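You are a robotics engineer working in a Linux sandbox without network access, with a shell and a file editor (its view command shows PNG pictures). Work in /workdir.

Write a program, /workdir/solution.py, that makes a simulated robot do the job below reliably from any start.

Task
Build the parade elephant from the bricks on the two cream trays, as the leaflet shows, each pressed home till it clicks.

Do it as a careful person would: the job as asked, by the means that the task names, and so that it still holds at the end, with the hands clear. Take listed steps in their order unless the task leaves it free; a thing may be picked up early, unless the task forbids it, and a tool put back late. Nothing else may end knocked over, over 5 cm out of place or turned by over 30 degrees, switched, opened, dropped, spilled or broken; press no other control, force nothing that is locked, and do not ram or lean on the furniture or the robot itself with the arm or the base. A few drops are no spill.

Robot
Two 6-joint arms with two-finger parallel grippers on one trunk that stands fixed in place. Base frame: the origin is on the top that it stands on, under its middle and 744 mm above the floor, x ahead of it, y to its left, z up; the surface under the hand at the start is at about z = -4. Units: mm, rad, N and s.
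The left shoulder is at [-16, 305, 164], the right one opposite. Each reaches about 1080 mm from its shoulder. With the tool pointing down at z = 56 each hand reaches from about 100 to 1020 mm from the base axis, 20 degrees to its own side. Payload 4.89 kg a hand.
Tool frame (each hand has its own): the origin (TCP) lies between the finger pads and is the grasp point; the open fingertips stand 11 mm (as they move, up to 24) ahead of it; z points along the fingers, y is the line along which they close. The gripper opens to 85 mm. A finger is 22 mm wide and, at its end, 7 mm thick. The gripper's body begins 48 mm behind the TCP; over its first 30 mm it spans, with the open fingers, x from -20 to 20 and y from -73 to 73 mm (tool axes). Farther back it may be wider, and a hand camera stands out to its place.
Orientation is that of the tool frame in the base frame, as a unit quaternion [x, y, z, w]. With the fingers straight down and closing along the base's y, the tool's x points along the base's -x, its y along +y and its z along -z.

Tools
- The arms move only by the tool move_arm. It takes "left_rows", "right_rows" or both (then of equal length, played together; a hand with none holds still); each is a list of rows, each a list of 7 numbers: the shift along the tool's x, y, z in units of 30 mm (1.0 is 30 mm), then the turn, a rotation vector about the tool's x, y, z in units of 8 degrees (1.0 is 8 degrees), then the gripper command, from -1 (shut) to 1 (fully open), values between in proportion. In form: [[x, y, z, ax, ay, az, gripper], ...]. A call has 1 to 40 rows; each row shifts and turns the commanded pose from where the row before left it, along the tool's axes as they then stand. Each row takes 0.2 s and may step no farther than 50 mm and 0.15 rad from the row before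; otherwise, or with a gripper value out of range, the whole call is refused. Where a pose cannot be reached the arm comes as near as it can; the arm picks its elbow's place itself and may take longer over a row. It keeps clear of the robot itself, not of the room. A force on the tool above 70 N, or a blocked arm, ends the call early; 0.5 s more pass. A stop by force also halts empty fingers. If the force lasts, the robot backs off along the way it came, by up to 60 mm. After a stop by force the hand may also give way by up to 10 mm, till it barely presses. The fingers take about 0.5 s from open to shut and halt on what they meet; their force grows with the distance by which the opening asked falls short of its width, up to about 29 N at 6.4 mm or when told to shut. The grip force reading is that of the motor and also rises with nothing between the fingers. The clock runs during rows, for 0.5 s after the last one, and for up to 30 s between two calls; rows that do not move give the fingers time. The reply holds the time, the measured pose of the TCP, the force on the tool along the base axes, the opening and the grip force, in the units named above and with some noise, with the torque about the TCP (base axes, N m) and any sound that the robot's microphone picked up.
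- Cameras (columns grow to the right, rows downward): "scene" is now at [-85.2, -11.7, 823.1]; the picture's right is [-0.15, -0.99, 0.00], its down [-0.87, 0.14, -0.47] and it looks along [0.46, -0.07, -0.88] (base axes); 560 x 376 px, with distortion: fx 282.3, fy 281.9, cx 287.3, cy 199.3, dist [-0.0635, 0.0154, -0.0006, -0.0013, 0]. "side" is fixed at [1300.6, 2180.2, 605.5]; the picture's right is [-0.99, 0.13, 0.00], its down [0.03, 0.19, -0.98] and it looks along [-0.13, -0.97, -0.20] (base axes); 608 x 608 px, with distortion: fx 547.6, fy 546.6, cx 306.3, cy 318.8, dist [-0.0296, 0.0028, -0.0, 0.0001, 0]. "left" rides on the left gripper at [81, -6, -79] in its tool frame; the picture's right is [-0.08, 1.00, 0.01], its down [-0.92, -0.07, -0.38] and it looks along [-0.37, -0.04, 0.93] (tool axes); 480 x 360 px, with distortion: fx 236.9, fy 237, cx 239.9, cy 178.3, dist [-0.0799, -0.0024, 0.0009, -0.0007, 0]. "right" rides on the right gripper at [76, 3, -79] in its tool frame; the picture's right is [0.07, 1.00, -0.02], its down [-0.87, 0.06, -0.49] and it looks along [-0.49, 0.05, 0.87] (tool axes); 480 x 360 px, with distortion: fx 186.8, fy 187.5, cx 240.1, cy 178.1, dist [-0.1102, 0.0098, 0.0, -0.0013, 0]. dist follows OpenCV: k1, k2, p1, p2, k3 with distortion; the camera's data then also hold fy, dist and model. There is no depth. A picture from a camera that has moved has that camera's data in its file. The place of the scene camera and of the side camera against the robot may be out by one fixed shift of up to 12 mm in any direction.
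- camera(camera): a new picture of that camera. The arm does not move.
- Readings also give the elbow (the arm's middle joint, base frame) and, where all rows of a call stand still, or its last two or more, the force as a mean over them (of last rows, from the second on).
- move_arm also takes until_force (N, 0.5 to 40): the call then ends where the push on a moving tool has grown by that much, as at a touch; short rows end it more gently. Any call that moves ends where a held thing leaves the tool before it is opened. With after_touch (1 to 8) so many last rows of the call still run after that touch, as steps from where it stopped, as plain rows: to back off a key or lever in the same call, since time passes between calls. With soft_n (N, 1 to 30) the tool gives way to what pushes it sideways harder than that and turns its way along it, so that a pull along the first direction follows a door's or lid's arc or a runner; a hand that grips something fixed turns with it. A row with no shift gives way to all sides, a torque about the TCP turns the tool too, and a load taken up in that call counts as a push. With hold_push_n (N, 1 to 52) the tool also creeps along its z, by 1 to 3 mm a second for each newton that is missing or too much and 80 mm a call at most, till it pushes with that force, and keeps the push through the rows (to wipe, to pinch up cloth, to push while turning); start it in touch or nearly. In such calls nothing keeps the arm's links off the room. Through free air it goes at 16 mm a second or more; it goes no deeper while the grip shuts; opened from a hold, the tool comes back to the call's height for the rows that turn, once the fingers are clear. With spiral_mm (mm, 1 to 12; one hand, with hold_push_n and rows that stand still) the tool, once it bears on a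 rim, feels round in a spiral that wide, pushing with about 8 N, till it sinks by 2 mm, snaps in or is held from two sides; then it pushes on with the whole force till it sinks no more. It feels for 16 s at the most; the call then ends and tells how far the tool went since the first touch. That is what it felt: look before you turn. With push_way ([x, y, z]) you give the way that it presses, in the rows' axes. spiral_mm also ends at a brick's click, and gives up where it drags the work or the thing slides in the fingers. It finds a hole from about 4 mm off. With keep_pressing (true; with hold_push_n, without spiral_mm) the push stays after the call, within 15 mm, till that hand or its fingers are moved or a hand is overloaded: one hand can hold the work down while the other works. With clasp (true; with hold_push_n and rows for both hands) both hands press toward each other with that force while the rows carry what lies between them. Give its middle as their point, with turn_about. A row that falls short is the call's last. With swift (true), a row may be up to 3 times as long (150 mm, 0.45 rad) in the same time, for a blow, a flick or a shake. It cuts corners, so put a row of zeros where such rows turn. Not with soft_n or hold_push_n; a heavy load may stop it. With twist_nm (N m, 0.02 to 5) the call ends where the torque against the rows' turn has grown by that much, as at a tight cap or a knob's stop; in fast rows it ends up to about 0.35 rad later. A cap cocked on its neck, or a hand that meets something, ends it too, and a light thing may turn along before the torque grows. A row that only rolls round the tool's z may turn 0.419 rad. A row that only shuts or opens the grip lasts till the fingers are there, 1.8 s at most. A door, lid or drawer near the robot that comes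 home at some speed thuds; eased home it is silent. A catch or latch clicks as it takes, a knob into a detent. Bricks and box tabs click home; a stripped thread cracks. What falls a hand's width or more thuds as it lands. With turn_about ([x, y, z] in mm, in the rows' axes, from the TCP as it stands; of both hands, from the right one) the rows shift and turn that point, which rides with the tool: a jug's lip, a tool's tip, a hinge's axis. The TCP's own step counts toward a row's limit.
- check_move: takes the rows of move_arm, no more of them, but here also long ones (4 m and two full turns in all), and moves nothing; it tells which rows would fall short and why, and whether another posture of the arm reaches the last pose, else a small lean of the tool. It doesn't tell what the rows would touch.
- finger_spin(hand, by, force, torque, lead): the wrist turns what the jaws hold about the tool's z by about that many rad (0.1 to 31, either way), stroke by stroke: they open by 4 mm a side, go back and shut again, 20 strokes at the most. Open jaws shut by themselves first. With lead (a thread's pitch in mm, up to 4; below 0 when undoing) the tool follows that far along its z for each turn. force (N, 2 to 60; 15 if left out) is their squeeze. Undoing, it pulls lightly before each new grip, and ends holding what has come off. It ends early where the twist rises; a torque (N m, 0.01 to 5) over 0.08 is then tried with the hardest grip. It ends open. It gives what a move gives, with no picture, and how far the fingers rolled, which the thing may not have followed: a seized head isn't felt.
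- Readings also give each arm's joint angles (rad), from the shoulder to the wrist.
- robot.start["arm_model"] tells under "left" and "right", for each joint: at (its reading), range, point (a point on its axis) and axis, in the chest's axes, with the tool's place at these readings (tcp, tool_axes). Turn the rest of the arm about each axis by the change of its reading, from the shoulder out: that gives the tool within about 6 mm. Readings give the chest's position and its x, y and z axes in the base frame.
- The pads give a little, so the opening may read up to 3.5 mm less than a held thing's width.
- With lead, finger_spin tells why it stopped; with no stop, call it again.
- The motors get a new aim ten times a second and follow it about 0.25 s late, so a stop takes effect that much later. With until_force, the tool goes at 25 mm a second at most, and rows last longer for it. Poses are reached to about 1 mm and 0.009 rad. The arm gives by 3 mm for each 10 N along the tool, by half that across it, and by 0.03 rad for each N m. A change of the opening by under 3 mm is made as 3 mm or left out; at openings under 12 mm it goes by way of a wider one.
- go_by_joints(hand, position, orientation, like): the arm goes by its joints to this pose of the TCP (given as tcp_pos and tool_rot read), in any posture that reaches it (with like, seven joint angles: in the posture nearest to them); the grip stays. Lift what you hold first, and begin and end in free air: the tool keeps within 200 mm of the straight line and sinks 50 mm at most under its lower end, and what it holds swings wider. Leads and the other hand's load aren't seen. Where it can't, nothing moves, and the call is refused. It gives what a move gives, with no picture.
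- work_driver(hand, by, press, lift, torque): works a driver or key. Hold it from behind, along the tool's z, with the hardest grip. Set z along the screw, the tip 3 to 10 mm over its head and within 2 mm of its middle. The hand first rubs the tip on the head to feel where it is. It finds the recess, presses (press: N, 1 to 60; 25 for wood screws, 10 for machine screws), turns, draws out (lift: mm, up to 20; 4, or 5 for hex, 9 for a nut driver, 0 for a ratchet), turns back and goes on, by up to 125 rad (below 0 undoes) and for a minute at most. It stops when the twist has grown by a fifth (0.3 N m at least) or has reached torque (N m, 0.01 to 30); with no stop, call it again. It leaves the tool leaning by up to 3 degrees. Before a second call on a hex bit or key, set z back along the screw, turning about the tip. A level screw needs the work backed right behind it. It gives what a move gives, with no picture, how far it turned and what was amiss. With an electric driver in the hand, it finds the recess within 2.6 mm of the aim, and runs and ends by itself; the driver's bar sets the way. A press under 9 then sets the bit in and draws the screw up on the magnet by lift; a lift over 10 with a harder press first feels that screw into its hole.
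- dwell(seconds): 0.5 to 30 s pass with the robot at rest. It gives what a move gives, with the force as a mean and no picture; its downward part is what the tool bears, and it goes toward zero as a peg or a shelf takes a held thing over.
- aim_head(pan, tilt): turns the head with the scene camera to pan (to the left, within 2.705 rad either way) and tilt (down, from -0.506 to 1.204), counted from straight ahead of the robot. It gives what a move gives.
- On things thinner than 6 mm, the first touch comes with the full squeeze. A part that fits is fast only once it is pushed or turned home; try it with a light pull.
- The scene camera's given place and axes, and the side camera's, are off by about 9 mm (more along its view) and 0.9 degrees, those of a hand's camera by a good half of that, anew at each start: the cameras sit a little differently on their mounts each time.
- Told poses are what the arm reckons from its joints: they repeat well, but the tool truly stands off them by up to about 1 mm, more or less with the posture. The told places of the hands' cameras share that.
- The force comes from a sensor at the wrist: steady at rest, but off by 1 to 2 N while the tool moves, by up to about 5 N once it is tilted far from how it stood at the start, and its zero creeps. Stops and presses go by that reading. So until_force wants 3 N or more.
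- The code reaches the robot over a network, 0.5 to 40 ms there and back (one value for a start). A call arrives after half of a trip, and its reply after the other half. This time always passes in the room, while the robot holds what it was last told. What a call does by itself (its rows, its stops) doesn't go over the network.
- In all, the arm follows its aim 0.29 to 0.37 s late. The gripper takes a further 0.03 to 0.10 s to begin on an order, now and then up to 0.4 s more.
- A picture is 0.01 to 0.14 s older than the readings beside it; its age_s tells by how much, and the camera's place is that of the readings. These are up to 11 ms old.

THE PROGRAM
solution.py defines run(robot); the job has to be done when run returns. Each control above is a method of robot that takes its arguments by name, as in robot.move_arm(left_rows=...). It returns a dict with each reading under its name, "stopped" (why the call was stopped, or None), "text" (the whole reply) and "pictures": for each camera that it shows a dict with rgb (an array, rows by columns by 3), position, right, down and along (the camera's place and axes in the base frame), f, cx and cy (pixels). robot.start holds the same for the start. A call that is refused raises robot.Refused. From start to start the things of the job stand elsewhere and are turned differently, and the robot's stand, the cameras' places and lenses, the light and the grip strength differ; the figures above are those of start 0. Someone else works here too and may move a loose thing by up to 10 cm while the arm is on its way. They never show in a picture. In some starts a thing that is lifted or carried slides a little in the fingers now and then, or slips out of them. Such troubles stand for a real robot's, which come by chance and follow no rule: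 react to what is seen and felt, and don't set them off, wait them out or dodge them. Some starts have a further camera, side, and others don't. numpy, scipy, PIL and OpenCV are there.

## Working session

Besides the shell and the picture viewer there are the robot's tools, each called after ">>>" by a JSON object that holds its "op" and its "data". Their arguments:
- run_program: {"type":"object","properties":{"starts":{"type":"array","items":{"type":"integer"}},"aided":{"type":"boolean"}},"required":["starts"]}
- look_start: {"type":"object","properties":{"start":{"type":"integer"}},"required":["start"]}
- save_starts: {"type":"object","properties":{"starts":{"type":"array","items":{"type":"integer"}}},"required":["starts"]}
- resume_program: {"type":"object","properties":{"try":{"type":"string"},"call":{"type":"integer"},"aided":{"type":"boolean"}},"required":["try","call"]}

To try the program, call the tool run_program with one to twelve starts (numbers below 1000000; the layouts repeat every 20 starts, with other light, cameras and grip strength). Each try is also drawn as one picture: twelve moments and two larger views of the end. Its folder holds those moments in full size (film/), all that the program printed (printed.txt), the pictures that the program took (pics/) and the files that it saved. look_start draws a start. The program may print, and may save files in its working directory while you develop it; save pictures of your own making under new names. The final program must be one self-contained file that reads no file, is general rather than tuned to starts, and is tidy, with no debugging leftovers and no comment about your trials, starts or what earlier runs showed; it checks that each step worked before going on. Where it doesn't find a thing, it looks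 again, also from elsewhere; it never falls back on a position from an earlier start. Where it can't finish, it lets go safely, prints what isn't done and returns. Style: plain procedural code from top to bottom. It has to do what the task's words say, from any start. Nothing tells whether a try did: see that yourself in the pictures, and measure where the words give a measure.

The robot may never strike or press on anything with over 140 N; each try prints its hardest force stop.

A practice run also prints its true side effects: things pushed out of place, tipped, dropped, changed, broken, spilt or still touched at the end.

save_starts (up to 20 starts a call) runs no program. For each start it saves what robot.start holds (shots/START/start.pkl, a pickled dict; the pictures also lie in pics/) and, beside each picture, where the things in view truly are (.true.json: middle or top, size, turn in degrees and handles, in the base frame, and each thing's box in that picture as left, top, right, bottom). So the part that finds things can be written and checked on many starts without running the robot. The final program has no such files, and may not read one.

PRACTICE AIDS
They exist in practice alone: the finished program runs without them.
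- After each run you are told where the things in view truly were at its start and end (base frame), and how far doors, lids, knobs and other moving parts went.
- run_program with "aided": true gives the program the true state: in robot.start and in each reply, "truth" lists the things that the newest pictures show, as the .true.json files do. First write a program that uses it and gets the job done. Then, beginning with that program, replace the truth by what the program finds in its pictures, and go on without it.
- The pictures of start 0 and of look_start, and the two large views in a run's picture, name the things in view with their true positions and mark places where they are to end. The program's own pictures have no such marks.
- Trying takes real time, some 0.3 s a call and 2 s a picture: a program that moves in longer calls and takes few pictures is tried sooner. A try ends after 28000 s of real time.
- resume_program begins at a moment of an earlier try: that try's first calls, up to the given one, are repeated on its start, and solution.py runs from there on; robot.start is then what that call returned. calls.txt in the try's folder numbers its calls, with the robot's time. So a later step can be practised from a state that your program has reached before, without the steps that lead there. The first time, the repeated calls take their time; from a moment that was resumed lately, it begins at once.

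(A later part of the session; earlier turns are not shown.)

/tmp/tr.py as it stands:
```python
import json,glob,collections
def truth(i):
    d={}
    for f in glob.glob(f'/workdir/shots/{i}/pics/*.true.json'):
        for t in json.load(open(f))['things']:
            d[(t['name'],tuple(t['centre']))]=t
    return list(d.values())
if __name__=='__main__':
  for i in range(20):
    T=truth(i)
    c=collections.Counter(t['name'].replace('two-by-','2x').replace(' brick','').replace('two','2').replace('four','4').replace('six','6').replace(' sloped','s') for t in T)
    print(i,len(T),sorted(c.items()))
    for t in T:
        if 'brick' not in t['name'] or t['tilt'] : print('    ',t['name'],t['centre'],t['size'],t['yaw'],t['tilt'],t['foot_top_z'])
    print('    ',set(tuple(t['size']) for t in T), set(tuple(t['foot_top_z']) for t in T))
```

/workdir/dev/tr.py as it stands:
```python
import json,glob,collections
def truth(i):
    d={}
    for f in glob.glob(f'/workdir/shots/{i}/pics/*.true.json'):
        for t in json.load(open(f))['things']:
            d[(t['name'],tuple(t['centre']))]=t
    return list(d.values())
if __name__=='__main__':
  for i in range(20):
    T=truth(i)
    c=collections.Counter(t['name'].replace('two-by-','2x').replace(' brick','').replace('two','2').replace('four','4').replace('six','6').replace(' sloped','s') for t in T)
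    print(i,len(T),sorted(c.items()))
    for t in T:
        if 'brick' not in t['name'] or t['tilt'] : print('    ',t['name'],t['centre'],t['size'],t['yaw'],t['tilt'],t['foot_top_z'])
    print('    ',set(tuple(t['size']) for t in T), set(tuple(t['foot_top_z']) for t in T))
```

>>> {"op": "run_program", "data": {"starts": [0], "aided": true}}

```text
start 0: the program ran to its end; ended at 83 s after 62 calls; force stops 0; side effects: none; picture: runs/003_start0/film.png
truly, at the start (base frame, mm): green base plate middle [304.0, -105.0, 1.0], turned -11.0 degrees; grey two-by-two brick middle [223.0, 271.0, 12.0], turned 7.0 degrees; grey two-by-two brick middle [436.0, 178.0, 12.0], turned 153.0 degrees; grey two-by-two brick middle [203.0, -395.0, 12.0], turned -5.0 degrees; grey two-by-two brick middle [363.0, 72.0, 12.0], turned -31.0 degrees; grey two-by-two brick middle [431.0, -382.0, 12.0], turned 32.0 degrees; grey two-by-two brick middle [341.0, 289.0, 12.0], turned -154.0 degrees; grey two-by-six brick middle [379.0, -464.0, 12.0], turned 112.0 degrees; grey two-by-two brick middle [42.0, 73.0, 8.0], turned -4.0 degrees; red two-by-four brick middle [335.0, -281.0, 12.0], turned 37.0 degrees; grey two-by-two sloped brick middle [217.0, -317.0, 12.0], turned -179.0 degrees; grey two-by-four brick middle [434.0, 263.0, 12.0], turned -174.0 degrees; pink two-by-two sloped brick middle [242.0, -434.0, 12.0], turned -135.0 degrees; pink two-by-two sloped brick middle [361.0, -352.0, 12.0], turned -4.0 degrees; grey two-by-two sloped brick middle [237.0, 131.0, 12.0], turned 128.0 degrees; yellow two-by-two brick middle [351.0, 147.0, 12.0], turned -8.0 degrees
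truly, at the end (base frame, mm): green base plate middle [304.0, -105.0, 1.0], turned -11.0 degrees; grey two-by-two brick middle [223.0, 271.0, 12.0], turned 7.0 degrees; grey two-by-two brick middle [436.0, 178.0, 12.0], turned 153.0 degrees; grey two-by-two brick middle [203.0, -395.0, 12.0], turned -5.0 degrees; grey two-by-two brick middle [363.0, 72.0, 12.0], turned -31.0 degrees; grey two-by-two brick middle [431.0, -382.0, 12.0], turned 32.0 degrees; grey two-by-two brick middle [341.0, 289.0, 12.0], turned -154.0 degrees; grey two-by-six brick middle [379.0, -464.0, 12.0], turned 112.0 degrees; grey two-by-two brick middle [42.0, 73.0, 8.0], turned -4.0 degrees; red two-by-four brick middle [335.0, -281.0, 12.0], turned 37.0 degrees; grey two-by-two sloped brick middle [217.0, -317.0, 12.0], turned -179.0 degrees; grey two-by-four brick middle [434.0, 263.0, 12.0], turned -174.0 degrees; pink two-by-two sloped brick middle [242.0, -434.0, 12.0], turned -135.0 degrees; pink two-by-two sloped brick middle [361.0, -352.0, 12.0], turned -4.0 degrees; grey two-by-two sloped brick middle [237.0, 131.0, 12.0], turned 128.0 degrees; yellow two-by-two brick middle [351.0, 147.0, 12.0], turned -8.0 degrees
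.0, 0.6] None 66.6
mv [ 0.  0. 30.] 30 {'until_force': 4} -> [ 0.28 -0.4  10.4 ] [0. 0. 0.] [459.8 -60.5  19.1] 32.5 [0.1, -0.1, 1.9] stopped in row 14 (left hand): the force on the tool changed by as much as was asked; the commanded pose now lies on the row's line, as far along as the tool got 69.8
time: 69.8
left_tcp_pos: [459.8, -60.5, 19.1]
left_tool_rot: [-0.001, 1.0, 0.0, -0.001]
left_contact_force: [0.1, -0.1, 1.9]
left_moment: [0.01, 0.01, 0.01]
left_grip_width: 32.5
left_grip_force: 0.1
left_joint angles: [0.66, 0.55, 0.0, 1.765, 2.313, 1.571, 0.661]
left_elbow: [231.2, 277.9, 526.0]
right_tcp_pos: [400.0, -650.3, 300.3]
right_tool_rot: [0.001, 1.0, 0.0, 0.002]
right_contact_force: [-0.3, 0.2, -0.7]
right_moment: [-0.04, -0.06, -0.01]
right_grip_width: 85.2
right_grip_force: 0.0
right_joint angles: [-0.929, -0.244, 0.0, 1.902, 1.66, 1.569, -0.927]
right_elbow: [3.8, -333.0, 575.9]
left joints allow a turn about the tool's z of: [3.665, -2.269]
chest position: [0.0, 0.0, 164.0]
chest axes: [[1.0, 0.0, 0.0], [0.0, 1.0, 0.0], [0.0, 0.0, 1.0]]
head pan, tilt: [-0.154, 1.086]
stopped in row 14 (left hand): the force on the tool changed by as much as was asked; the commanded pose now lies on the row's line, as far along as the tool got
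mv [  0.   0. -10.] 1 {} -> [  0.32   0.4  -10.5 ] [0. 0. 0.] [459.5 -60.1  29.6] 32.5 [0.0, -0.2, 0.4] None 70.6
go left [460 -60  30] err [ 0.4  0.4 -0.7] [ 0.   -0.46 -0.46] None 72.1 []
mv [0. 0. 0.] 2 {} -> [0. 0. 0.] [0. 0. 0.] [460.4 -59.6  29.3] 15.6 [-0.4, 0.0, 1.1] None 73.1
mv [ 0.  0. 30.] 30 {'until_force': 4} -> [-0.13 -0.1   9.3 ] [0. 0. 0.] [460.6 -59.7  20. ] 15.6 [-0.3, 0.7, 1.6] stopped in row 11 (left hand): the force on the tool changed by as much as was asked; the commanded pose now lies on the row's line, as far along as the tool got 75.9
mv [  0.   0. -10.] 1 {} -> [ 0.12  0.2  -9.6 ] [0. 0. 0.] [460.4 -59.5  29.6] 15.6 [0.0, 0.3, 0.4] None 76.7
go left [460 -60  30] err [ 0.2 -0.5  0.2] [0.   0.11 0.11] None 77.5 []
mv [0. 0. 0.] 2 {} -> [ 0.   0.  -0.1] [0. 0. 0.] [460.2 -60.5  30.3] 0.0 [-0.1, 0.3, 0.5] None 78.5
mv [ 0.  0. 30.] 30 {'until_force': 4} -> [ 0.48 -0.2  10.8 ] [0. 0. 0.] [459.7 -60.7  19.5] 0.0 [0.0, 0.3, 1.4] stopped in row 14 (left hand): the force on the tool changed by as much as was asked; the commanded pose now lies on the row's line, as far along as the tool got 81.9
mv [  0.   0. -10.] 1 {} -> [ 0.12  0.1  -9.7 ] [0. 0. 0.] [459.6 -60.6  29.2] 0.0 [0.0, 0.3, 1.5] None 82.7
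```

View /tmp/a.png

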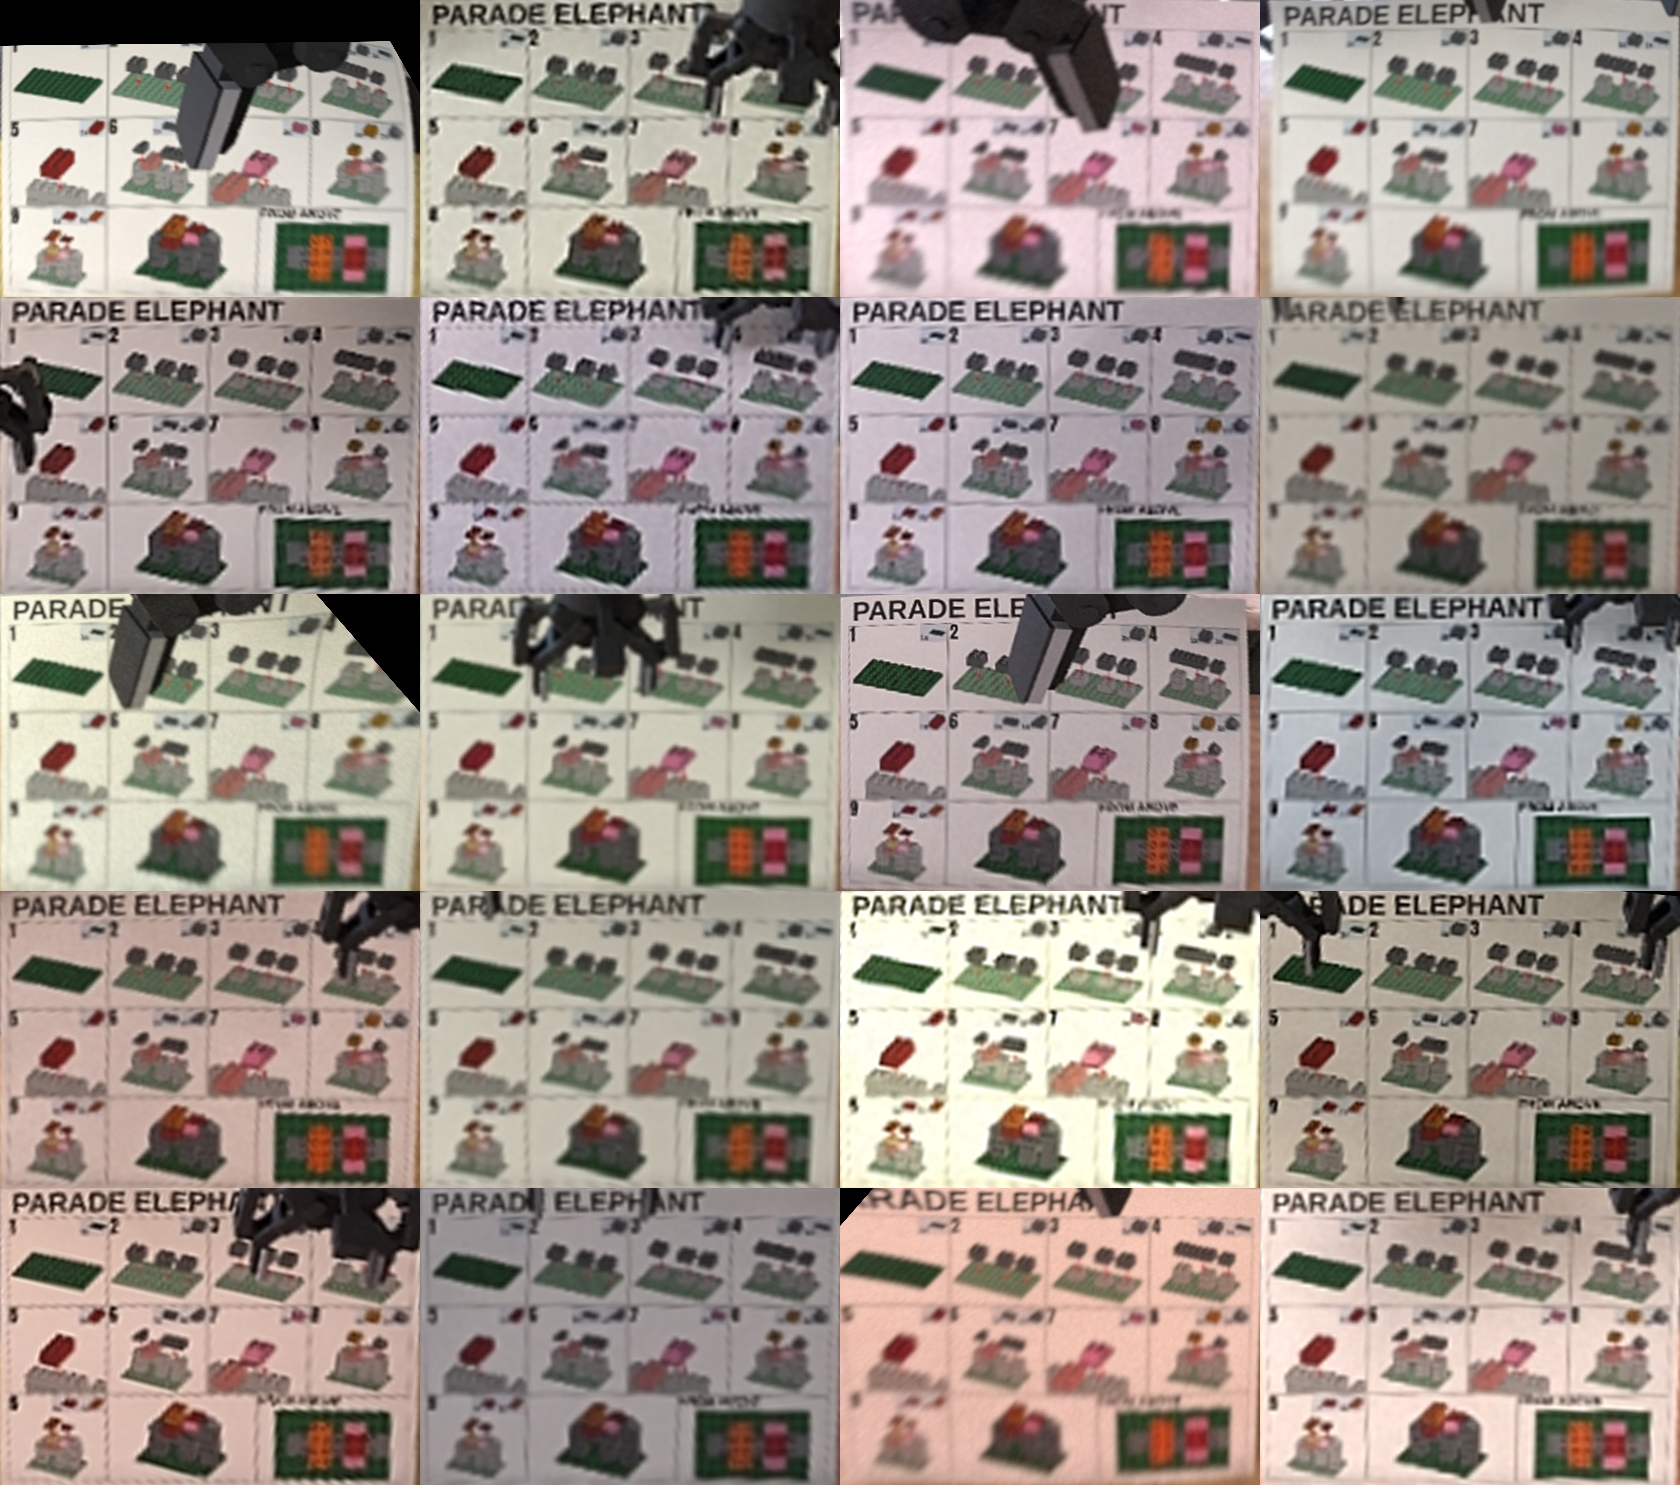

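```bash
cd /workdir; grep -E '^(go|mv)' runs/003_start0/printed.txt | cut -c1-135 | sed 's/  */ /g' | grep -v -- '-10.\] 1' | head -52
```

```text
go right [ 400 -650 300] err [-0.3 -0.7 0.6] [ 0.11 -0.34 -0.11] None 1.2 []
go left [400 0 290] err [-0.1 -0.5 0. ] [ 0. -0.11 0.11] None 2.3 []
go left [460. -60. 60.] err [0. 0.3 0.3] [0.11 0.23 0.11] None 4.1 []
go left [460. -60. 60.] err [-0.2 0.3 0.4] [ 0. 0.11 -0.46] None 4.9 []
go left [460. -60. 60.] err [-0.5 0.5 -0.6] [ 0. -0.34 0.11] None 5.7 []
go left [460. -60. 60.] err [ 0.6 -0.9 0.4] [0. 0.11 0.11] None 6.5 []
go left [460. -60. 60.] err [-0.1 0.3 -0.8] [0. 0.11 0.11] None 7.3 []
mv [0 0 0] 1 {} -> [ 0.1 0. -0.1] [0. 0. 0.] [459.8 -59.7 59.3] 85.2 [-0.3, -0.4, 1.0] None 8.1
mv [0 0 0] 1 {} -> [-0. -0. 0.1] [0. 0. 0.] [459.8 -59.7 59.2] 85.2 [0.1, -0.2, 0.8] None 8.9
mv [0 0 0] 1 {} -> [0. 0. 0.] [0. 0. 0.] [459.8 -59.7 59.2] 85.2 [-0.4, -0.3, 0.8] None 9.8
mv [0 0 0] 5 {} -> [0. 0. 0.] [0. 0. 0.] [459.8 -59.7 59.2] 85.2 [-0.2, 0.0, 0.8] None 11.4
mv [0.3 0. 0. ] 1 {} -> [0. 0. 0.] [0. 0. 0.] [459.8 -59.7 59.2] 85.2 [-0.2, -0.2, 0.4] None 12.2
mv [0.3 0. 0. ] 1 {} -> [0. 0. 0.] [0. 0. 0.] [459.8 -59.7 59.2] 85.2 [-0.1, -0.3, 0.8] None 13.0
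mv [0.3 0. 0. ] 1 {} -> [1. 0.4 0.1] [0. 0. 0.] [458.8 -59.3 59.1] 85.2 [-0.5, -0.3, 1.2] None 13.8
mv [-0.3 0. 0. ] 1 {} -> [0. 0. 0.] [0. 0. 0.] [458.8 -59.3 59.1] 85.2 [-0.8, -0.6, 1.4] None 14.6
mv [-0.3 0. 0. ] 1 {} -> [-1.2 -0.3 -0.1] [0. 0. 0.] [460. -59.6 59.2] 85.2 [-0.1, -0.2, 0.2] None 15.4
mv [-0.3 0. 0. ] 1 {} -> [0.1 0. 0. ] [0. 0. 0.] [459.9 -59.6 59.2] 85.2 [-0.2, -0.3, 0.6] None 16.2
mv [1. 0. 0.] 1 {} -> [ 1. 0.2 -0.1] [0. 0. 0.] [458.9 -59.4 59.3] 85.2 [0.2, -0.4, 0.4] None 17.1
mv [1. 0. 0.] 1 {} -> [1.1 0.1 0.2] [0. 0. 0.] [457.8 -59.3 59.1] 85.2 [0.4, -0.2, 0.6] None 17.9
mv [-1. 0. 0.] 1 {} -> [-0.9 -0.1 -0.2] [0. 0. 0.] [458.7 -59.4 59.3] 85.2 [-0.4, 0.1, 0.6] None 18.7
mv [-1. 0. 0.] 1 {} -> [-1.3 -0.3 0.2] [0. 0. 0.] [460. -59.7 59.1] 85.2 [-0.5, -0.5, 0.7] None 19.5
mv [3. 0. 0.] 1 {} -> [ 3.5 -0.59 0.11] [0. 0. 0.] [456.5 -60.3 59. ] 85.2 [0.4, 0.3, 0.2] None 20.3
mv [-3. 0. 0.] 1 {} -> [-3.5 0.69 -0.11] [0. 0. 0.] [460. -59.6 59.1] 85.2 [-0.3, 0.2, 0.6] None 21.1
mv [10. 0. 0.] 1 {} -> [10.2 -0.18 -0.68] [-0.11 -0. -0. ] [449.8 -59.8 59.8] 85.2 [0.3, -0.3, 0.4] None 21.9
mv [-10. 0. 0.] 1 {} -> [-10. 0.48 0.08] [0.11 0. 0. ] [459.8 -59.3 59.7] 85.2 [-0.5, 0.2, 0.8] None 22.8
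mv [0. 0. 5.] 5 {} -> [0.19 0.1 5.6 ] [-0.11 -0. -0. ] [459.6 -59.2 54.1] 85.2 [0.0, -0.3, 1.3] None 24.4
mv [ 0. 0. -5.] 5 {} -> [ 0.01 -0.19 -5.5 ] [0.11 0. 0. ] [459.6 -59.4 59.6] 85.2 [-0.7, -0.5, 0.2] None 26.0
mv [ 0. 0. 10.] 5 {} -> [-0.12 -0. 10.1 ] [0. 0. 0.] [459.7 -59.4 49.5] 85.2 [-0.1, 0.0, 1.0] None 27.6
mv [ 0. 0. -10.] 5 {} -> [ 0.02 -0.1 -10. ] [0. 0. 0.] [459.7 -59.5 59.5] 85.2 [-0.2, 0.2, 0.6] None 29.2
go left [460 -60 30] err [-0.2 0.3 0.2] [0.11 0.11 0.11] None 30.0 []
mv [0. 0. 0.] 2 {} -> [-0.1 0. -0.4] [0.11 0. 0. ] [459.9 -59.7 30.6] 85.2 [-0.1, -0.3, 1.5] None 31.0
mv [ 0. 0. 30.] 30 {'until_force': 4} -> [-0.85 -0.7 24.1 ] [0. 0. 0.] [460.7 -60.4 6.5] 85.2 [-0.4, -0.3, 1.3] stopped in row 26 (
go left [460 -60 30] err [-0.4 0.6 -0.3] [-0.11 -0.46 -0.46] None 38.3 []
mv [0. 0. 0.] 2 {} -> [ 0. -0.1 0.2] [-0.11 0. 0. ] [459.6 -59.5 29.5] 60.4 [0.1, -0.4, 0.9] None 39.3
mv [ 0. 0. 30.] 30 {'until_force': 4} -> [-0.38 -0.5 15. ] [0. 0. 0.] [460.1 -60. 14.5] 60.4 [-0.3, 0.0, 2.3] stopped in row 18 (l
go left [460 -60 30] err [0.1 0. 0. ] [0. 0.11 0.11] None 45.7 []
mv [0. 0. 0.] 2 {} -> [ 0. -0.1 0. ] [0. 0. 0.] [460.1 -60.1 30. ] 45.2 [-0.1, 0.2, 0.4] None 46.7
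mv [ 0. 0. 30.] 30 {'until_force': 4} -> [ 0.57 -0.1 12.6 ] [0. 0. 0.] [459.5 -60.2 17.4] 45.2 [-0.1, 0.2, 1.8] stopped in row 15 (l
go left [460 -60 30] err [0.4 0.2 0.3] [0. 0.11 0.11] None 52.4 []
mv [0. 0. 0.] 2 {} -> [ 0. -0.1 0. ] [0. 0. 0.] [460.4 -59.9 30.3] 40.5 [-0.2, -0.2, 0.7] None 53.4
mv [ 0. 0. 30.] 30 {'until_force': 4} -> [-0.12 -0.2 12.2 ] [0. 0. 0.] [460.5 -60.1 18.1] 40.5 [-0.5, 0.2, 1.3] stopped in row 15 (l
go left [460 -60 30] err [0.3 0. 0.5] [0. 0.11 0.11] None 59.1 []
mv [0. 0. 0.] 2 {} -> [-0. -0. 0.1] [0. 0. 0.] [460.3 -60. 30.4] 36.4 [0.2, -0.2, 1.0] None 60.1
mv [ 0. 0. 30.] 30 {'until_force': 4} -> [-0.32 -0.3 11.8 ] [0. 0. 0.] [460.6 -60.3 18.6] 36.4 [0.1, -0.1, 1.9] stopped in row 14 (l
go left [460 -60 30] err [ 0.1 -0.1 -0.5] [0. 0.11 0.11] None 65.6 []
mv [0. 0. 0.] 2 {} -> [0. 0. 0.] [0. 0. 0.] [460.1 -60.1 29.5] 32.5 [-0.4, 0.0, 0.6] None 66.6
mv [ 0. 0. 30.] 30 {'until_force': 4} -> [ 0.28 -0.4 10.4 ] [0. 0. 0.] [459.8 -60.5 19.1] 32.5 [0.1, -0.1, 1.9] stopped in row 14 (l
go left [460 -60 30] err [ 0.4 0.4 -0.7] [ 0. -0.46 -0.46] None 72.1 []
mv [0. 0. 0.] 2 {} -> [0. 0. 0.] [0. 0. 0.] [460.4 -59.6 29.3] 15.6 [-0.4, 0.0, 1.1] None 73.1
mv [ 0. 0. 30.] 30 {'until_force': 4} -> [-0.13 -0.1 9.3 ] [0. 0. 0.] [460.6 -59.7 20. ] 15.6 [-0.3, 0.7, 1.6] stopped in row 11 (l
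go left [460 -60 30] err [ 0.2 -0.5 0.2] [0. 0.11 0.11] None 77.5 []
mv [0. 0. 0.] 2 {} -> [ 0. 0. -0.1] [0. 0. 0.] [460.2 -60.5 30.3] 0.0 [-0.1, 0.3, 0.5] None 78.5
```

```bash
cd /workdir && cat > dev/base.py <<'E'
import numpy as np, cv2, pickle
from scipy.spatial.transform import Rotation as Rot
DOWN=np.diag([-1.,1,-1])
S={}
LOG=[]
OUT=[]
def say(*a): OUT.append(' '.join(str(x) for x in a))
def pose(h):
    r=S['r']; return np.array(r[h+'_tcp_pos'],float),Rot.from_quat(r[h+'_tool_rot']).as_matrix()
def init(robot):
    S['r']=robot.start; S['robot']=robot
    for h in ('left','right'): S[h]=pose(h); S['g'+h]=1
def Rz(a): return Rot.from_euler('z',a,degrees=True).as_matrix()
def Ry(a): return Rot.from_euler('y',a,degrees=True).as_matrix()
def Rx(a): return Rot.from_euler('x',a,degrees=True).as_matrix()
def rows_to(p0,R0,p1,R1,g,step=45,ang=0.14):
    rv=Rot.from_matrix(R0.T@R1).as_rotvec()
    n=max(1,int(np.ceil(max(np.linalg.norm(p1-p0)/step,np.linalg.norm(rv)/ang))))
    out=[]
    for i in range(n):
        R=R0@Rot.from_rotvec(rv*i/n).as_matrix()
        out.append([*map(float,R.T@(p1-p0)/n/30),*map(float,np.degrees(rv)/n/8),float(g)])
    return out
STD={'stopped','text','time','pictures','truth','chest position','chest axes','head pan, tilt'}
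def rep(h,tag):
    r=S['r']; q,Q=pose(h)
    say(tag,q,'e',np.round(q-S[h][0],1),'w',r[h+'_grip_width'],r[h+'_grip_force'],'F',r[h+'_contact_force'],r[h+'_moment'],'t',r['time'],r['stopped'] and r['stopped'][:200],{k:v for k,v in r.items() if k not in STD and not k.startswith(('left','right'))})
def go(h,p,R=None,w=None,tag=None,**kw):
    p0,R0=S[h]; p=np.array(p,float)
    if R is None: R=R0
    if w is not None: S['g'+h]=w/42.5-1
    rows=rows_to(p0,R0,p,R,S['g'+h],kw.pop('step',45))
    for i in range(0,len(rows),40):
        S['r']=S['robot'].move_arm(**{h+'_rows':rows[i:i+40]},**kw)
    S[h]=(p,R)
    if S['r']['stopped']:
        d=(p-p0)/np.linalg.norm(p-p0)
        S[h]=(p0+d*(d@(pose(h)[0]-p0)),R)
    if tag or S['r']['stopped']: rep(h,tag)
def by(h,d,**kw): go(h,S[h][0]+d,**kw)
def still(h,n,tag=None,**kw):
    S['r']=S['robot'].move_arm(**{h+'_rows':[[0,0,0,0,0,0,S['g'+h]]]*n},**kw)
    if tag: rep(h,tag)
def grip(h,w,tag=None):
    S['g'+h]=w/42.5-1; still(h,1,tag)
def snap(c,tag=''):
    r=S['robot'].camera(camera=c); r['tag']=tag; r['cam']=c; r['read']={k:v for k,v in S['r'].items() if k not in('pictures','arm_model')}; LOG.append(r); return r['pictures'][c]
def dump():
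    pickle.dump(LOG,open('log.pkl','wb')); open('out.txt','w').write('\n'.join(OUT))
E
cat dev/base.py - > solution.py <<'E'
def run(robot):
    init(robot); h='left'
    go('right',[400,-650,300],DOWN)
    go(h,[400,0,290],DOWN)
    plate=np.array([304,-105,2.2]); pa=-11
    for k,(b,a,cell,off) in enumerate([([351,147],-8,(-48,0),(0,0)),([436,178],-27,(16,0),(1.5,0)),([223,271],97,(64,0),(0,2.5))]):
        go(h,[*b,90],Rz(a)@DOWN,w=46)
        snap(h,'hover')
        go(h,[*b,23.3+6.5],step=10,tag='down')
        grip(h,0,'grip')
        go(h,[*b,90])
        snap(h,'held')
        T=plate+Rz(pa)@[cell[0]+off[0],cell[1]+off[1],0]+[0,0,23.3+6.5]
        go(h,T+[0,0,60],Rz(pa)@DOWN)
        go(h,T+[0,0,8],tag='above')
        snap(h,'above')
        go(h,T+[0,0,-2],step=1,until_force=4,tag='touch')
        for i in range(12):
            by(h,[0,0,-1.5],tag='push')
            if S['r'][h+'_contact_force'][2]>45: break
        snap(h,'pushed')
        go(h,T,tag='relax')
        grip(h,46,'open')
        by(h,[0,0,60])
        snap(h,'after')
        say([ (t['name'],t['centre'],t['yaw'],t['tilt']) for t in LOG[-1]['truth'] if abs(t['centre'][1]+105)<60])
    dump()
E
```

```text
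(no output)
```

>>> {"op": "run_program", "data": {"starts": [0], "aided": true}}

```text
start 0: the program ran to its end; ended at 78 s after 83 calls; force stops 0; side effects: none; picture: runs/004_start0/film.png
truly, at the start (base frame, mm): green base plate middle [304.0, -105.0, 1.0], turned -11.0 degrees; grey two-by-two brick middle [223.0, 271.0, 12.0], turned 7.0 degrees; grey two-by-two brick middle [436.0, 178.0, 12.0], turned 153.0 degrees; grey two-by-two brick middle [203.0, -395.0, 12.0], turned -5.0 degrees; grey two-by-two brick middle [363.0, 72.0, 12.0], turned -31.0 degrees; grey two-by-two brick middle [431.0, -382.0, 12.0], turned 32.0 degrees; grey two-by-two brick middle [341.0, 289.0, 12.0], turned -154.0 degrees; grey two-by-six brick middle [379.0, -464.0, 12.0], turned 112.0 degrees; grey two-by-two brick middle [42.0, 73.0, 8.0], turned -4.0 degrees; red two-by-four brick middle [335.0, -281.0, 12.0], turned 37.0 degrees; grey two-by-two sloped brick middle [217.0, -317.0, 12.0], turned -179.0 degrees; grey two-by-four brick middle [434.0, 263.0, 12.0], turned -174.0 degrees; pink two-by-two sloped brick middle [242.0, -434.0, 12.0], turned -135.0 degrees; pink two-by-two sloped brick middle [361.0, -352.0, 12.0], turned -4.0 degrees; grey two-by-two sloped brick middle [237.0, 131.0, 12.0], turned 128.0 degrees; yellow two-by-two brick middle [351.0, 147.0, 12.0], turned -8.0 degrees
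truly, at the end (base frame, mm): green base plate middle [304.0, -105.0, 1.0], turned -11.0 degrees; grey two-by-two brick middle [223.0, 271.0, 12.0], turned 7.0 degrees; grey two-by-two brick middle [320.0, -108.0, 14.0], turned 169.0 degrees; grey two-by-two brick middle [203.0, -395.0, 12.0], turned -5.0 degrees; grey two-by-two brick middle [363.0, 72.0, 12.0], turned -31.0 degrees; grey two-by-two brick middle [431.0, -382.0, 12.0], turned 32.0 degrees; grey two-by-two brick middle [341.0, 289.0, 12.0], turned -154.0 degrees; grey two-by-six brick middle [379.0, -464.0, 12.0], turned 112.0 degrees; grey two-by-two brick middle [42.0, 73.0, 8.0], turned -4.0 degrees; red two-by-four brick middle [335.0, -281.0, 12.0], turned 37.0 degrees; grey two-by-two sloped brick middle [217.0, -317.0, 12.0], turned -179.0 degrees; grey two-by-four brick middle [434.0, 263.0, 12.0], turned -174.0 degrees; pink two-by-two sloped brick middle [242.0, -434.0, 12.0], turned -135.0 degrees; pink two-by-two sloped brick middle [361.0, -352.0, 12.0], turned -4.0 degrees; grey two-by-two sloped brick middle [237.0, 131.0, 12.0], turned 128.0 degrees; yellow two-by-two brick middle [256.0, -96.0, 18.0], turned -11.0 degrees
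```

```bash
cd /workdir; cat runs/004_start0/out.txt | sed 's/  */ /g' | cut -c1-220; cat > dev/mont.py <<'E'
import sys,pickle,cv2,numpy as np
def mont(ims,n,path='/tmp/a.png'):
    ims=list(ims)
    while len(ims)%n: ims.append(np.zeros_like(ims[0]))
    cv2.imwrite(path,np.vstack([np.hstack(ims[i:i+n]) for i in range(0,len(ims),n)]))
if __name__=='__main__':
    L=pickle.load(open(sys.argv[1]+'/log.pkl','rb'))
    idx=eval(sys.argv[3]) if len(sys.argv)>3 else range(len(L))
    ims=[]
    for i in idx:
        r=L[i]; im=r['pictures'][r['cam']]['rgb'][::-1,::-1,::-1].copy()
        cv2.putText(im,f"{i} {r['tag']}",(5,15),0,0.5,(0,255,255),1); ims.append(im)
    mont(ims,int(sys.argv[2]))
E
python3 dev/mont.py runs/004_start0 3 "[0,1,2,4,7,9,12,13,14]"
```

```text
down [351.5 147.2 30.2] e [0.5 0.2 0.4] w 46.4 0.1 F [-0.1, 0.1, 1.1] [-0.03, 0.0, 0.01] t 6.1 None {}
grip [351.5 147.2 30.3] e [0.5 0.2 0.5] w 31.6 29.2 F [-0.2, 0.1, 1.7] [-0.03, -0.02, 0.01] t 7.1 None {}
above [256.8 -96.1 39.3] e [-0.1 -0.3 -0.7] w 31.6 29.0 F [-0.1, -0.3, 1.4] [0.03, 0.0, -0.01] t 11.0 None {}
touch [256.9 -96.3 36.8] e [ 0. -0.5 0. ] w 31.6 28.9 F [-0.1, 0.4, 1.0] [-0.08, -0.01, 0.0] t 12.7 stopped in row 6 (left hand): the force on the tool changed by as much as was asked; the commanded pose now lies on the 
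push [256.9 -96.3 36.7] e [ 0. -0.5 1.4] w 31.6 28.6 F [-0.4, 1.1, 4.3] [-0.05, 0.04, 0.01] t 13.5 None {}
push [257. -96.1 36.7] e [ 0.1 -0.3 2.9] w 31.6 28.4 F [-1.2, -0.8, 8.4] [-0.02, 0.05, 0.01] t 14.3 None {}
push [257.1 -96.4 36.7] e [ 0.2 -0.6 4.4] w 31.6 28.5 F [-1.1, 1.6, 11.4] [0.02, 0.06, 0.01] t 15.2 None {}
push [257.3 -96.4 36.7] e [ 0.4 -0.6 5.9] w 31.6 29.0 F [-2.3, 0.1, 15.8] [0.14, 0.15, 0.03] t 16.0 None {}
push [257.4 -96.5 36.7] e [ 0.5 -0.7 7.4] w 31.6 28.9 F [-3.3, 1.8, 18.1] [-0.13, -0.04, -0.01] t 16.8 None {}
push [257.4 -96.5 36.6] e [ 0.5 -0.7 8.8] w 31.6 28.8 F [-3.9, 2.4, 21.8] [-0.11, -0.06, 0.0] t 17.6 None {}
push [257.7 -96.6 36.7] e [ 0.8 -0.8 10.4] w 31.6 29.0 F [-4.1, 3.3, 25.0] [0.07, 0.14, 0.02] t 18.4 None {}
push [257.7 -96.6 36.6] e [ 0.8 -0.8 11.8] w 31.6 29.2 F [-5.6, 5.0, 30.8] [0.1, 0.09, 0.02] t 19.2 None {}
push [257.6 -96.9 35.7] e [ 0.7 -1.1 12.4] w 31.6 28.5 F [-5.2, 5.0, 30.4] [0.14, 0.09, 0.02] t 20.0 None {}
push [257.8 -96.8 33.9] e [ 0.9 -1. 12.1] w 31.6 28.2 F [-3.3, 4.4, 30.6] [0.16, -0.01, 0.02] t 20.8 None {}
push [257.9 -96.8 33.6] e [ 1. -1. 13.3] w 31.6 28.9 F [-3.8, 5.2, 34.0] [0.24, 0.05, 0.03] t 21.6 None {}
push [257.8 -97. 33.1] e [ 0.9 -1.2 14.3] w 31.6 28.8 F [-3.8, 5.7, 35.6] [0.22, 0.07, 0.02] t 22.5 None {}
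relax [257.4 -96.4 33.1] e [ 0.5 -0.6 1.1] w 31.6 29.1 F [0.2, -1.4, 3.0] [0.04, -0.06, 0.0] t 23.3 None {}
open [257.6 -96.3 32.1] e [ 0.7 -0.5 0.1] w 46.4 0.1 F [0.6, -0.5, 0.7] [0.05, 0.09, 0.0] t 24.3 None {}
[('green base plate', [304.0, -105.0, 1.0], -11.0, 0), ('yellow two-by-two brick', [256.0, -97.0, 18.0], -11.0, 1)]
down [436.1 178.5 29.7] e [ 0.1 0.5 -0.1] w 46.4 0.1 F [-0.3, -0.1, 0.9] [0.01, -0.03, 0.0] t 29.5 None {}
grip [436.2 178.5 29.8] e [0.2 0.5 0. ] w 31.6 28.8 F [-0.4, 0.2, 1.7] [-0.01, -0.04, 0.01] t 31.6 None {}
above [ 321. -108.6 40.1] e [-0.2 -0.3 0.1] w 31.6 29.3 F [-0.3, 0.1, 1.5] [-0.03, -0.04, 0.0] t 35.8 None {}
touch [ 321.2 -108.3 36.1] e [0. 0. 0.] w 31.6 28.4 F [0.2, 0.1, 1.4] [0.01, 0.07, 0.0] t 37.7 stopped in row 7 (left hand): the force on the tool changed by as much as was asked; the commanded pose now lies on the row's
push [ 321.2 -108.3 36.1] e [0. 0. 1.5] w 31.6 28.9 F [-0.2, 0.4, 4.1] [0.06, 0.06, -0.01] t 38.5 None {}
push [ 321.2 -108.3 36.1] e [0. 0. 3.] w 31.6 28.9 F [-0.7, 1.5, 8.4] [0.14, 0.17, -0.03] t 39.3 None {}
push [ 321.2 -108.3 36. ] e [0. 0. 4.4] w 31.6 29.1 F [-1.0, 2.5, 11.4] [0.12, 0.24, -0.05] t 40.1 None {}
push [ 321.2 -108.3 36. ] e [0. 0. 5.9] w 31.6 28.8 F [-1.9, 3.6, 16.2] [0.18, 0.27, -0.06] t 41.0 None {}
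push [ 321.4 -108.4 32.4] e [ 0.2 -0.1 3.8] w 31.6 28.4 F [-1.1, 1.0, 10.5] [0.07, 0.04, -0.02] t 41.8 None {}
push [ 321.4 -108.5 31.9] e [ 0.2 -0.2 4.8] w 31.6 28.4 F [-2.0, 2.3, 13.7] [0.06, -0.02, -0.03] t 42.6 None {'heard': 'click'}
push [ 321.6 -108.8 31.9] e [ 0.4 -0.5 6.3] w 31.6 28.7 F [-3.0, 3.1, 17.6] [0.03, 0.0, -0.09] t 43.4 None {}
push [ 321.9 -109.1 32.1] e [ 0.7 -0.8 8. ] w 31.6 28.5 F [-2.3, 1.8, 22.3] [0.03, -0.01, 0.0] t 44.2 None {}
push [ 321.9 -109.1 32. ] e [ 0.7 -0.8 9.4] w 31.6 29.0 F [-5.4, 2.5, 24.8] [0.1, -0.03, -0.06] t 45.0 None {}
push [ 321.9 -109.1 32. ] e [ 0.7 -0.8 10.9] w 31.6 28.7 F [-2.4, 2.6, 27.5] [0.12, 0.07, -0.01] t 45.8 None {}
push [ 321.8 -109.1 31.9] e [ 0.6 -0.8 12.3] w 31.6 28.7 F [-3.2, 3.3, 30.7] [0.2, 0.08, 0.02] t 46.6 None {}
push [ 321.8 -109. 31.1] e [ 0.6 -0.7 13. ] w 31.6 29.0 F [-3.8, 3.7, 32.1] [0.16, -0.01, 0.01] t 47.5 None {}
relax [ 321. -108. 31.4] e [-0.2 0.3 -0.6] w 31.6 29.2 F [-0.2, -0.4, 0.4] [0.05, -0.05, -0.01] t 48.3 None {}
open [ 321.1 -107.9 32.5] e [-0.1 0.4 0.5] w 46.4 0.0 F [-0.3, 0.1, 0.7] [-0.02, -0.04, -0.02] t 49.3 None {}
[('green base plate', [304.0, -105.0, 1.0], -11.0, 0), ('grey two-by-two brick', [320.0, -108.0, 14.0], 169.0, 0), ('yellow two-by-two brick', [256.0, -96.0, 18.0], -11.0, 0)]
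down [222.7 270.8 57.7] e [-0.3 -0.2 27.9] w 46.4 0.0 F [-0.4, -0.3, 1.0] [0.03, -0.06, 0.0] t 55.5 None {}
grip [222.7 270.8 57.7] e [-0.3 -0.2 27.9] w 0.0 23.1 F [0.1, -0.1, 1.0] [-0.01, 0.02, 0.0] t 56.7 None {}
above [ 367. -114.7 67.1] e [-0.3 0.1 27.1] w 0.0 23.1 F [0.1, 0.2, 1.7] [-0.05, 0.02, 0.01] t 62.2 None {}
touch [ 367. -114.6 57.2] e [-0.3 0.2 27.2] w 0.0 23.5 F [0.0, -0.2, 1.1] [0.01, 0.0, 0.01] t 64.8 None {}
push [ 366.8 -114.7 56.1] e [-0.5 0.1 27.6] w 0.0 23.6 F [0.2, -0.2, 1.6] [0.01, 0.04, 0.01] t 65.6 None {}
push [ 366.7 -114.7 54. ] e [-0.6 0.1 27. ] w 0.0 23.3 F [-0.2, 0.0, 1.3] [-0.01, -0.03, 0.01] t 66.4 None {}
push [ 366.8 -114.7 53.1] e [-0.5 0.1 27.6] w 0.0 23.3 F [-0.6, 0.3, 1.0] [-0.05, -0.07, 0.01] t 67.2 None {}
push [ 366.9 -114.8 50.9] e [-0.4 -0. 26.9] w 0.0 23.6 F [-0.4, 0.3, 1.4] [-0.05, -0.04, 0.01] t 68.0 None {}
push [ 367. -114.9 50. ] e [-0.3 -0.1 27.5] w 0.0 23.0 F [-0.9, 0.2, 1.4] [-0.04, -0.11, 0.0] t 68.8 None {}
push [ 366.8 -114.8 47.7] e [-0.5 -0. 26.7] w 0.0 23.2 F [-0.2, 0.2, 1.2] [-0.03, -0.01, 0.02] t 69.7 None {}
push [ 366.7 -114.7 46.7] e [-0.6 0.1 27.2] w 0.0 23.4 F [-0.1, 0.4, 1.0] [-0.06, 0.0, 0.01] t 70.5 None {}
push [ 367. -114.8 45.4] e [-0.3 -0. 27.4] w 0.0 23.2 F [0.2, 0.5, 1.2] [-0.09, 0.05, 0.01] t 71.3 None {}
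push [ 366.8 -114.7 43.6] e [-0.5 0.1 27.1] w 0.0 23.2 F [0.5, 0.5, 1.1] [-0.08, 0.08, 0.02] t 72.1 None {}
push [ 366.9 -114.7 42.2] e [-0.4 0.1 27.2] w 0.0 23.6 F [-0.4, 0.5, 1.4] [-0.09, -0.05, 0.01] t 72.9 None {}
push [ 366.8 -114.7 39.9] e [-0.5 0.1 26.4] w 0.0 23.3 F [0.2, 0.0, 1.4] [0.0, 0.02, 0.01] t 73.7 None {}
push [ 366.9 -114.8 38.9] e [-0.4 -0. 26.9] w 0.0 24.0 F [-0.2, 0.1, 1.4] [-0.02, -0.01, 0.01] t 74.5 None {}
relax [ 366.6 -114.6 58.8] e [-0.7 0.2 26.8] w 0.0 23.7 F [0.4, 0.3, 0.3] [-0.06, 0.06, -0.01] t 75.4 None {}
open [ 366.6 -114.7 59.1] e [-0.7 0.1 27.1] w 46.4 0.1 F [0.4, 0.3, 0.4] [-0.07, 0.05, -0.01] t 76.6 None {}
[('green base plate', [304.0, -105.0, 1.0], -11.0, 0), ('grey two-by-two brick', [320.0, -108.0, 14.0], 169.0, 0), ('yellow two-by-two brick', [256.0, -96.0, 18.0], -11.0, 0)]
```

View /tmp/a.png

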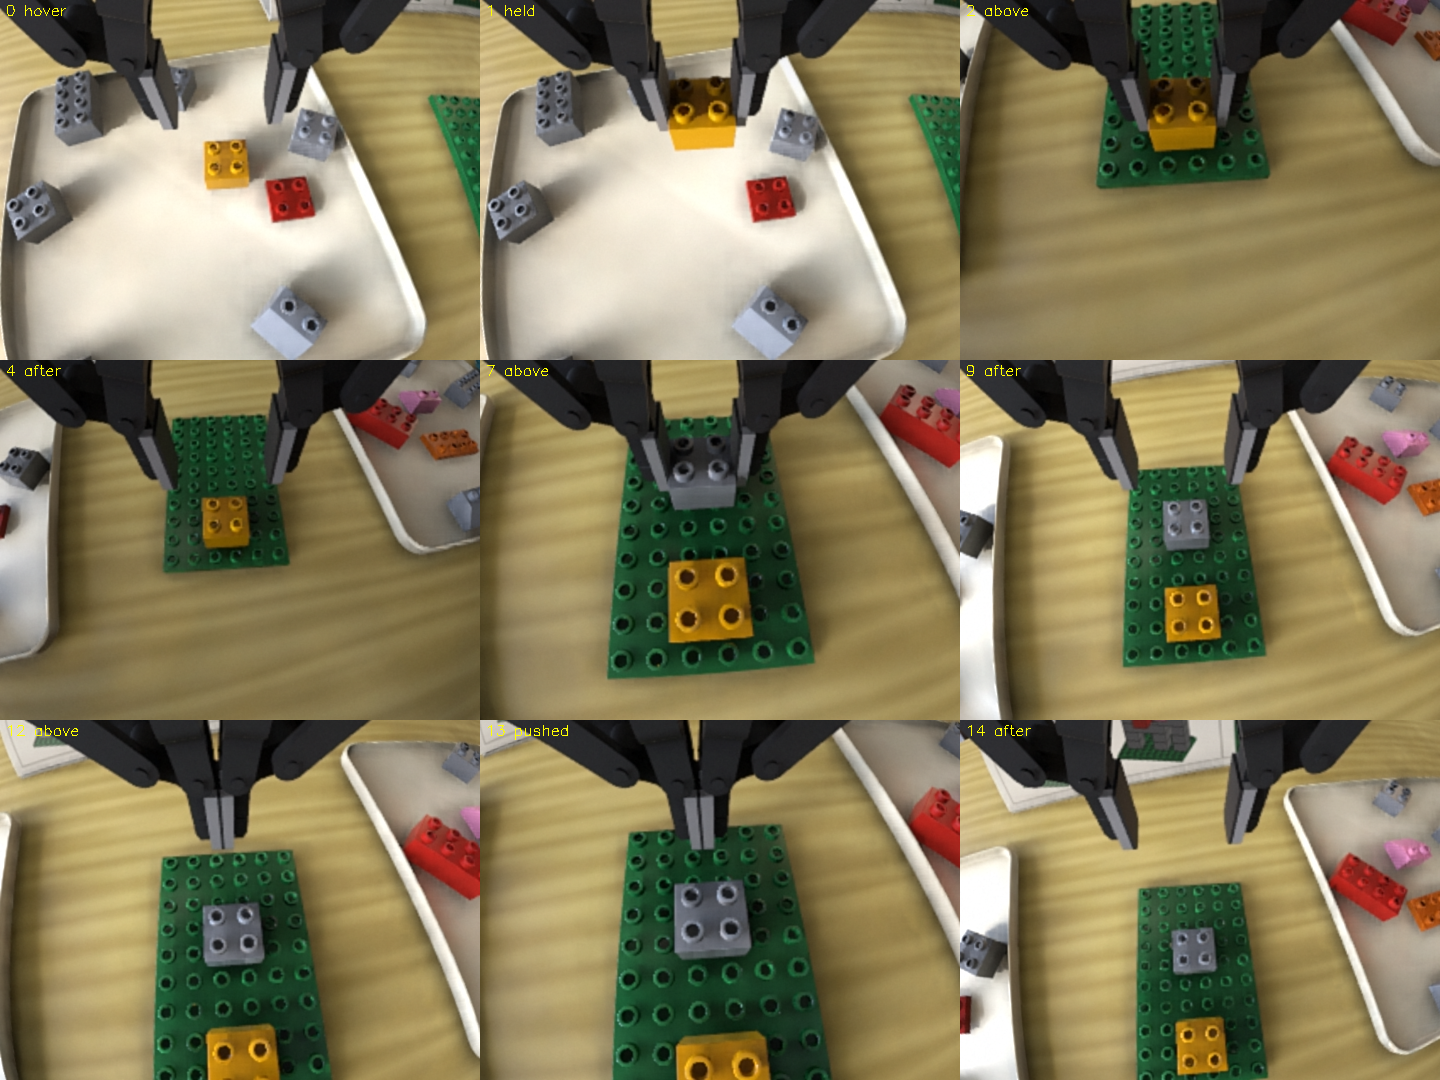

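```bash
cd /workdir && cat dev/base.py - > solution.py <<'E'
import time
def chk(h,poses):
    p0,R0=S[h]; rows=[]
    for p,R in poses:
        p=np.array(p,float)
        rows.append([*map(float,R0.T@(p-p0)/30),*map(float,np.degrees(Rot.from_matrix(R0.T@R).as_rotvec())/8),0.0]); p0,R0=p,R
    return S['robot'].check_move(**{h+'_rows':rows})
def run(robot):
    init(robot); h='left'
    go('right',[400,-650,300],DOWN)
    go(h,[400,0,290],DOWN)
    go(h,[350,100,150],DOWN)
    for P in ([223,271],[203,-395]):
      for a in (7,97,-83,-173):
        t=time.time()
        say(P,a,chk(h,[([*P,150],Rz(a)@DOWN),([*P,30],Rz(a)@DOWN)]),time.time()-t)
    plate=np.array([304,-105,2.2]); pa=-11
    for k,(b,a,cell,off) in enumerate([([351,147],-8,(-48,0),(0,0)),([436,178],-27,(16,0),(2.5,-1.5)),([341,289],26,(64,0),(0,2.5)),([434,263],6,(-16,32),(1.5,1.5))]):
        go(h,[*b,90],Rz(a)@DOWN,w=46)
        go(h,[*b,23.3+6.5],step=10,tag='down')
        grip(h,0,'grip')
        go(h,[*b,90])
        T=plate+Rz(pa)@[cell[0]+off[0],cell[1]+off[1],0]+[0,0,23.3+6.5]
        go(h,T+[0,0,60],Rz(pa)@DOWN)
        go(h,T+[0,0,8],tag='above')
        go(h,T+[0,0,-2],step=1,until_force=4,tag='touch')
        still(h,3,'spiral',hold_push_n=26,spiral_mm=4)
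        say(S['r']['text'].split('head pan')[1])
        snap(h,'pushed')
        still(h,2,'still')
        grip(h,46,'open')
        by(h,[0,0,60],tag='up')
        S[h]=pose(h)
        snap(h,'after')
        say([ (t['name'],t['centre'],t['yaw'],t['tilt']) for t in LOG[-1]['truth'] if abs(t['centre'][1]+105)<60])
    dump()
E
cd dev; python3 -c "
from tr import truth
import numpy as np,cv2
im=np.full((800,1500,3),255,np.uint8)
f=lambda p:(int(750-p[1]),int(700-p[0]))
for s in (1,-1):
    for r in (75,150,200,250,300,800,850): cv2.circle(im,f((60,420*s)),r,(200,200,200))
for x in range(0,700,100): cv2.putText(im,str(x),f((x,745)),0,0.4,(0,0,0))
for y in range(-700,701,100): cv2.putText(im,str(y),f((-90,y)),0,0.4,(0,0,0))
for i in range(20):
    T=truth(i); z=[t for t in T if 'base' in t['name']][0]['foot_top_z'][0]
    for t in T:
        c=(0,160,0) if 'base' in t['name'] else (0,0,255) if t['foot_top_z'][0]==z else (90,90,90)
        cv2.putText(im,str(i),f(t['centre']),0,0.35,c); cv2.circle(im,f(t['centre']),2,c,-1)
cv2.imwrite('/tmp/a.png',im)
"
```

```text
(no output)
```

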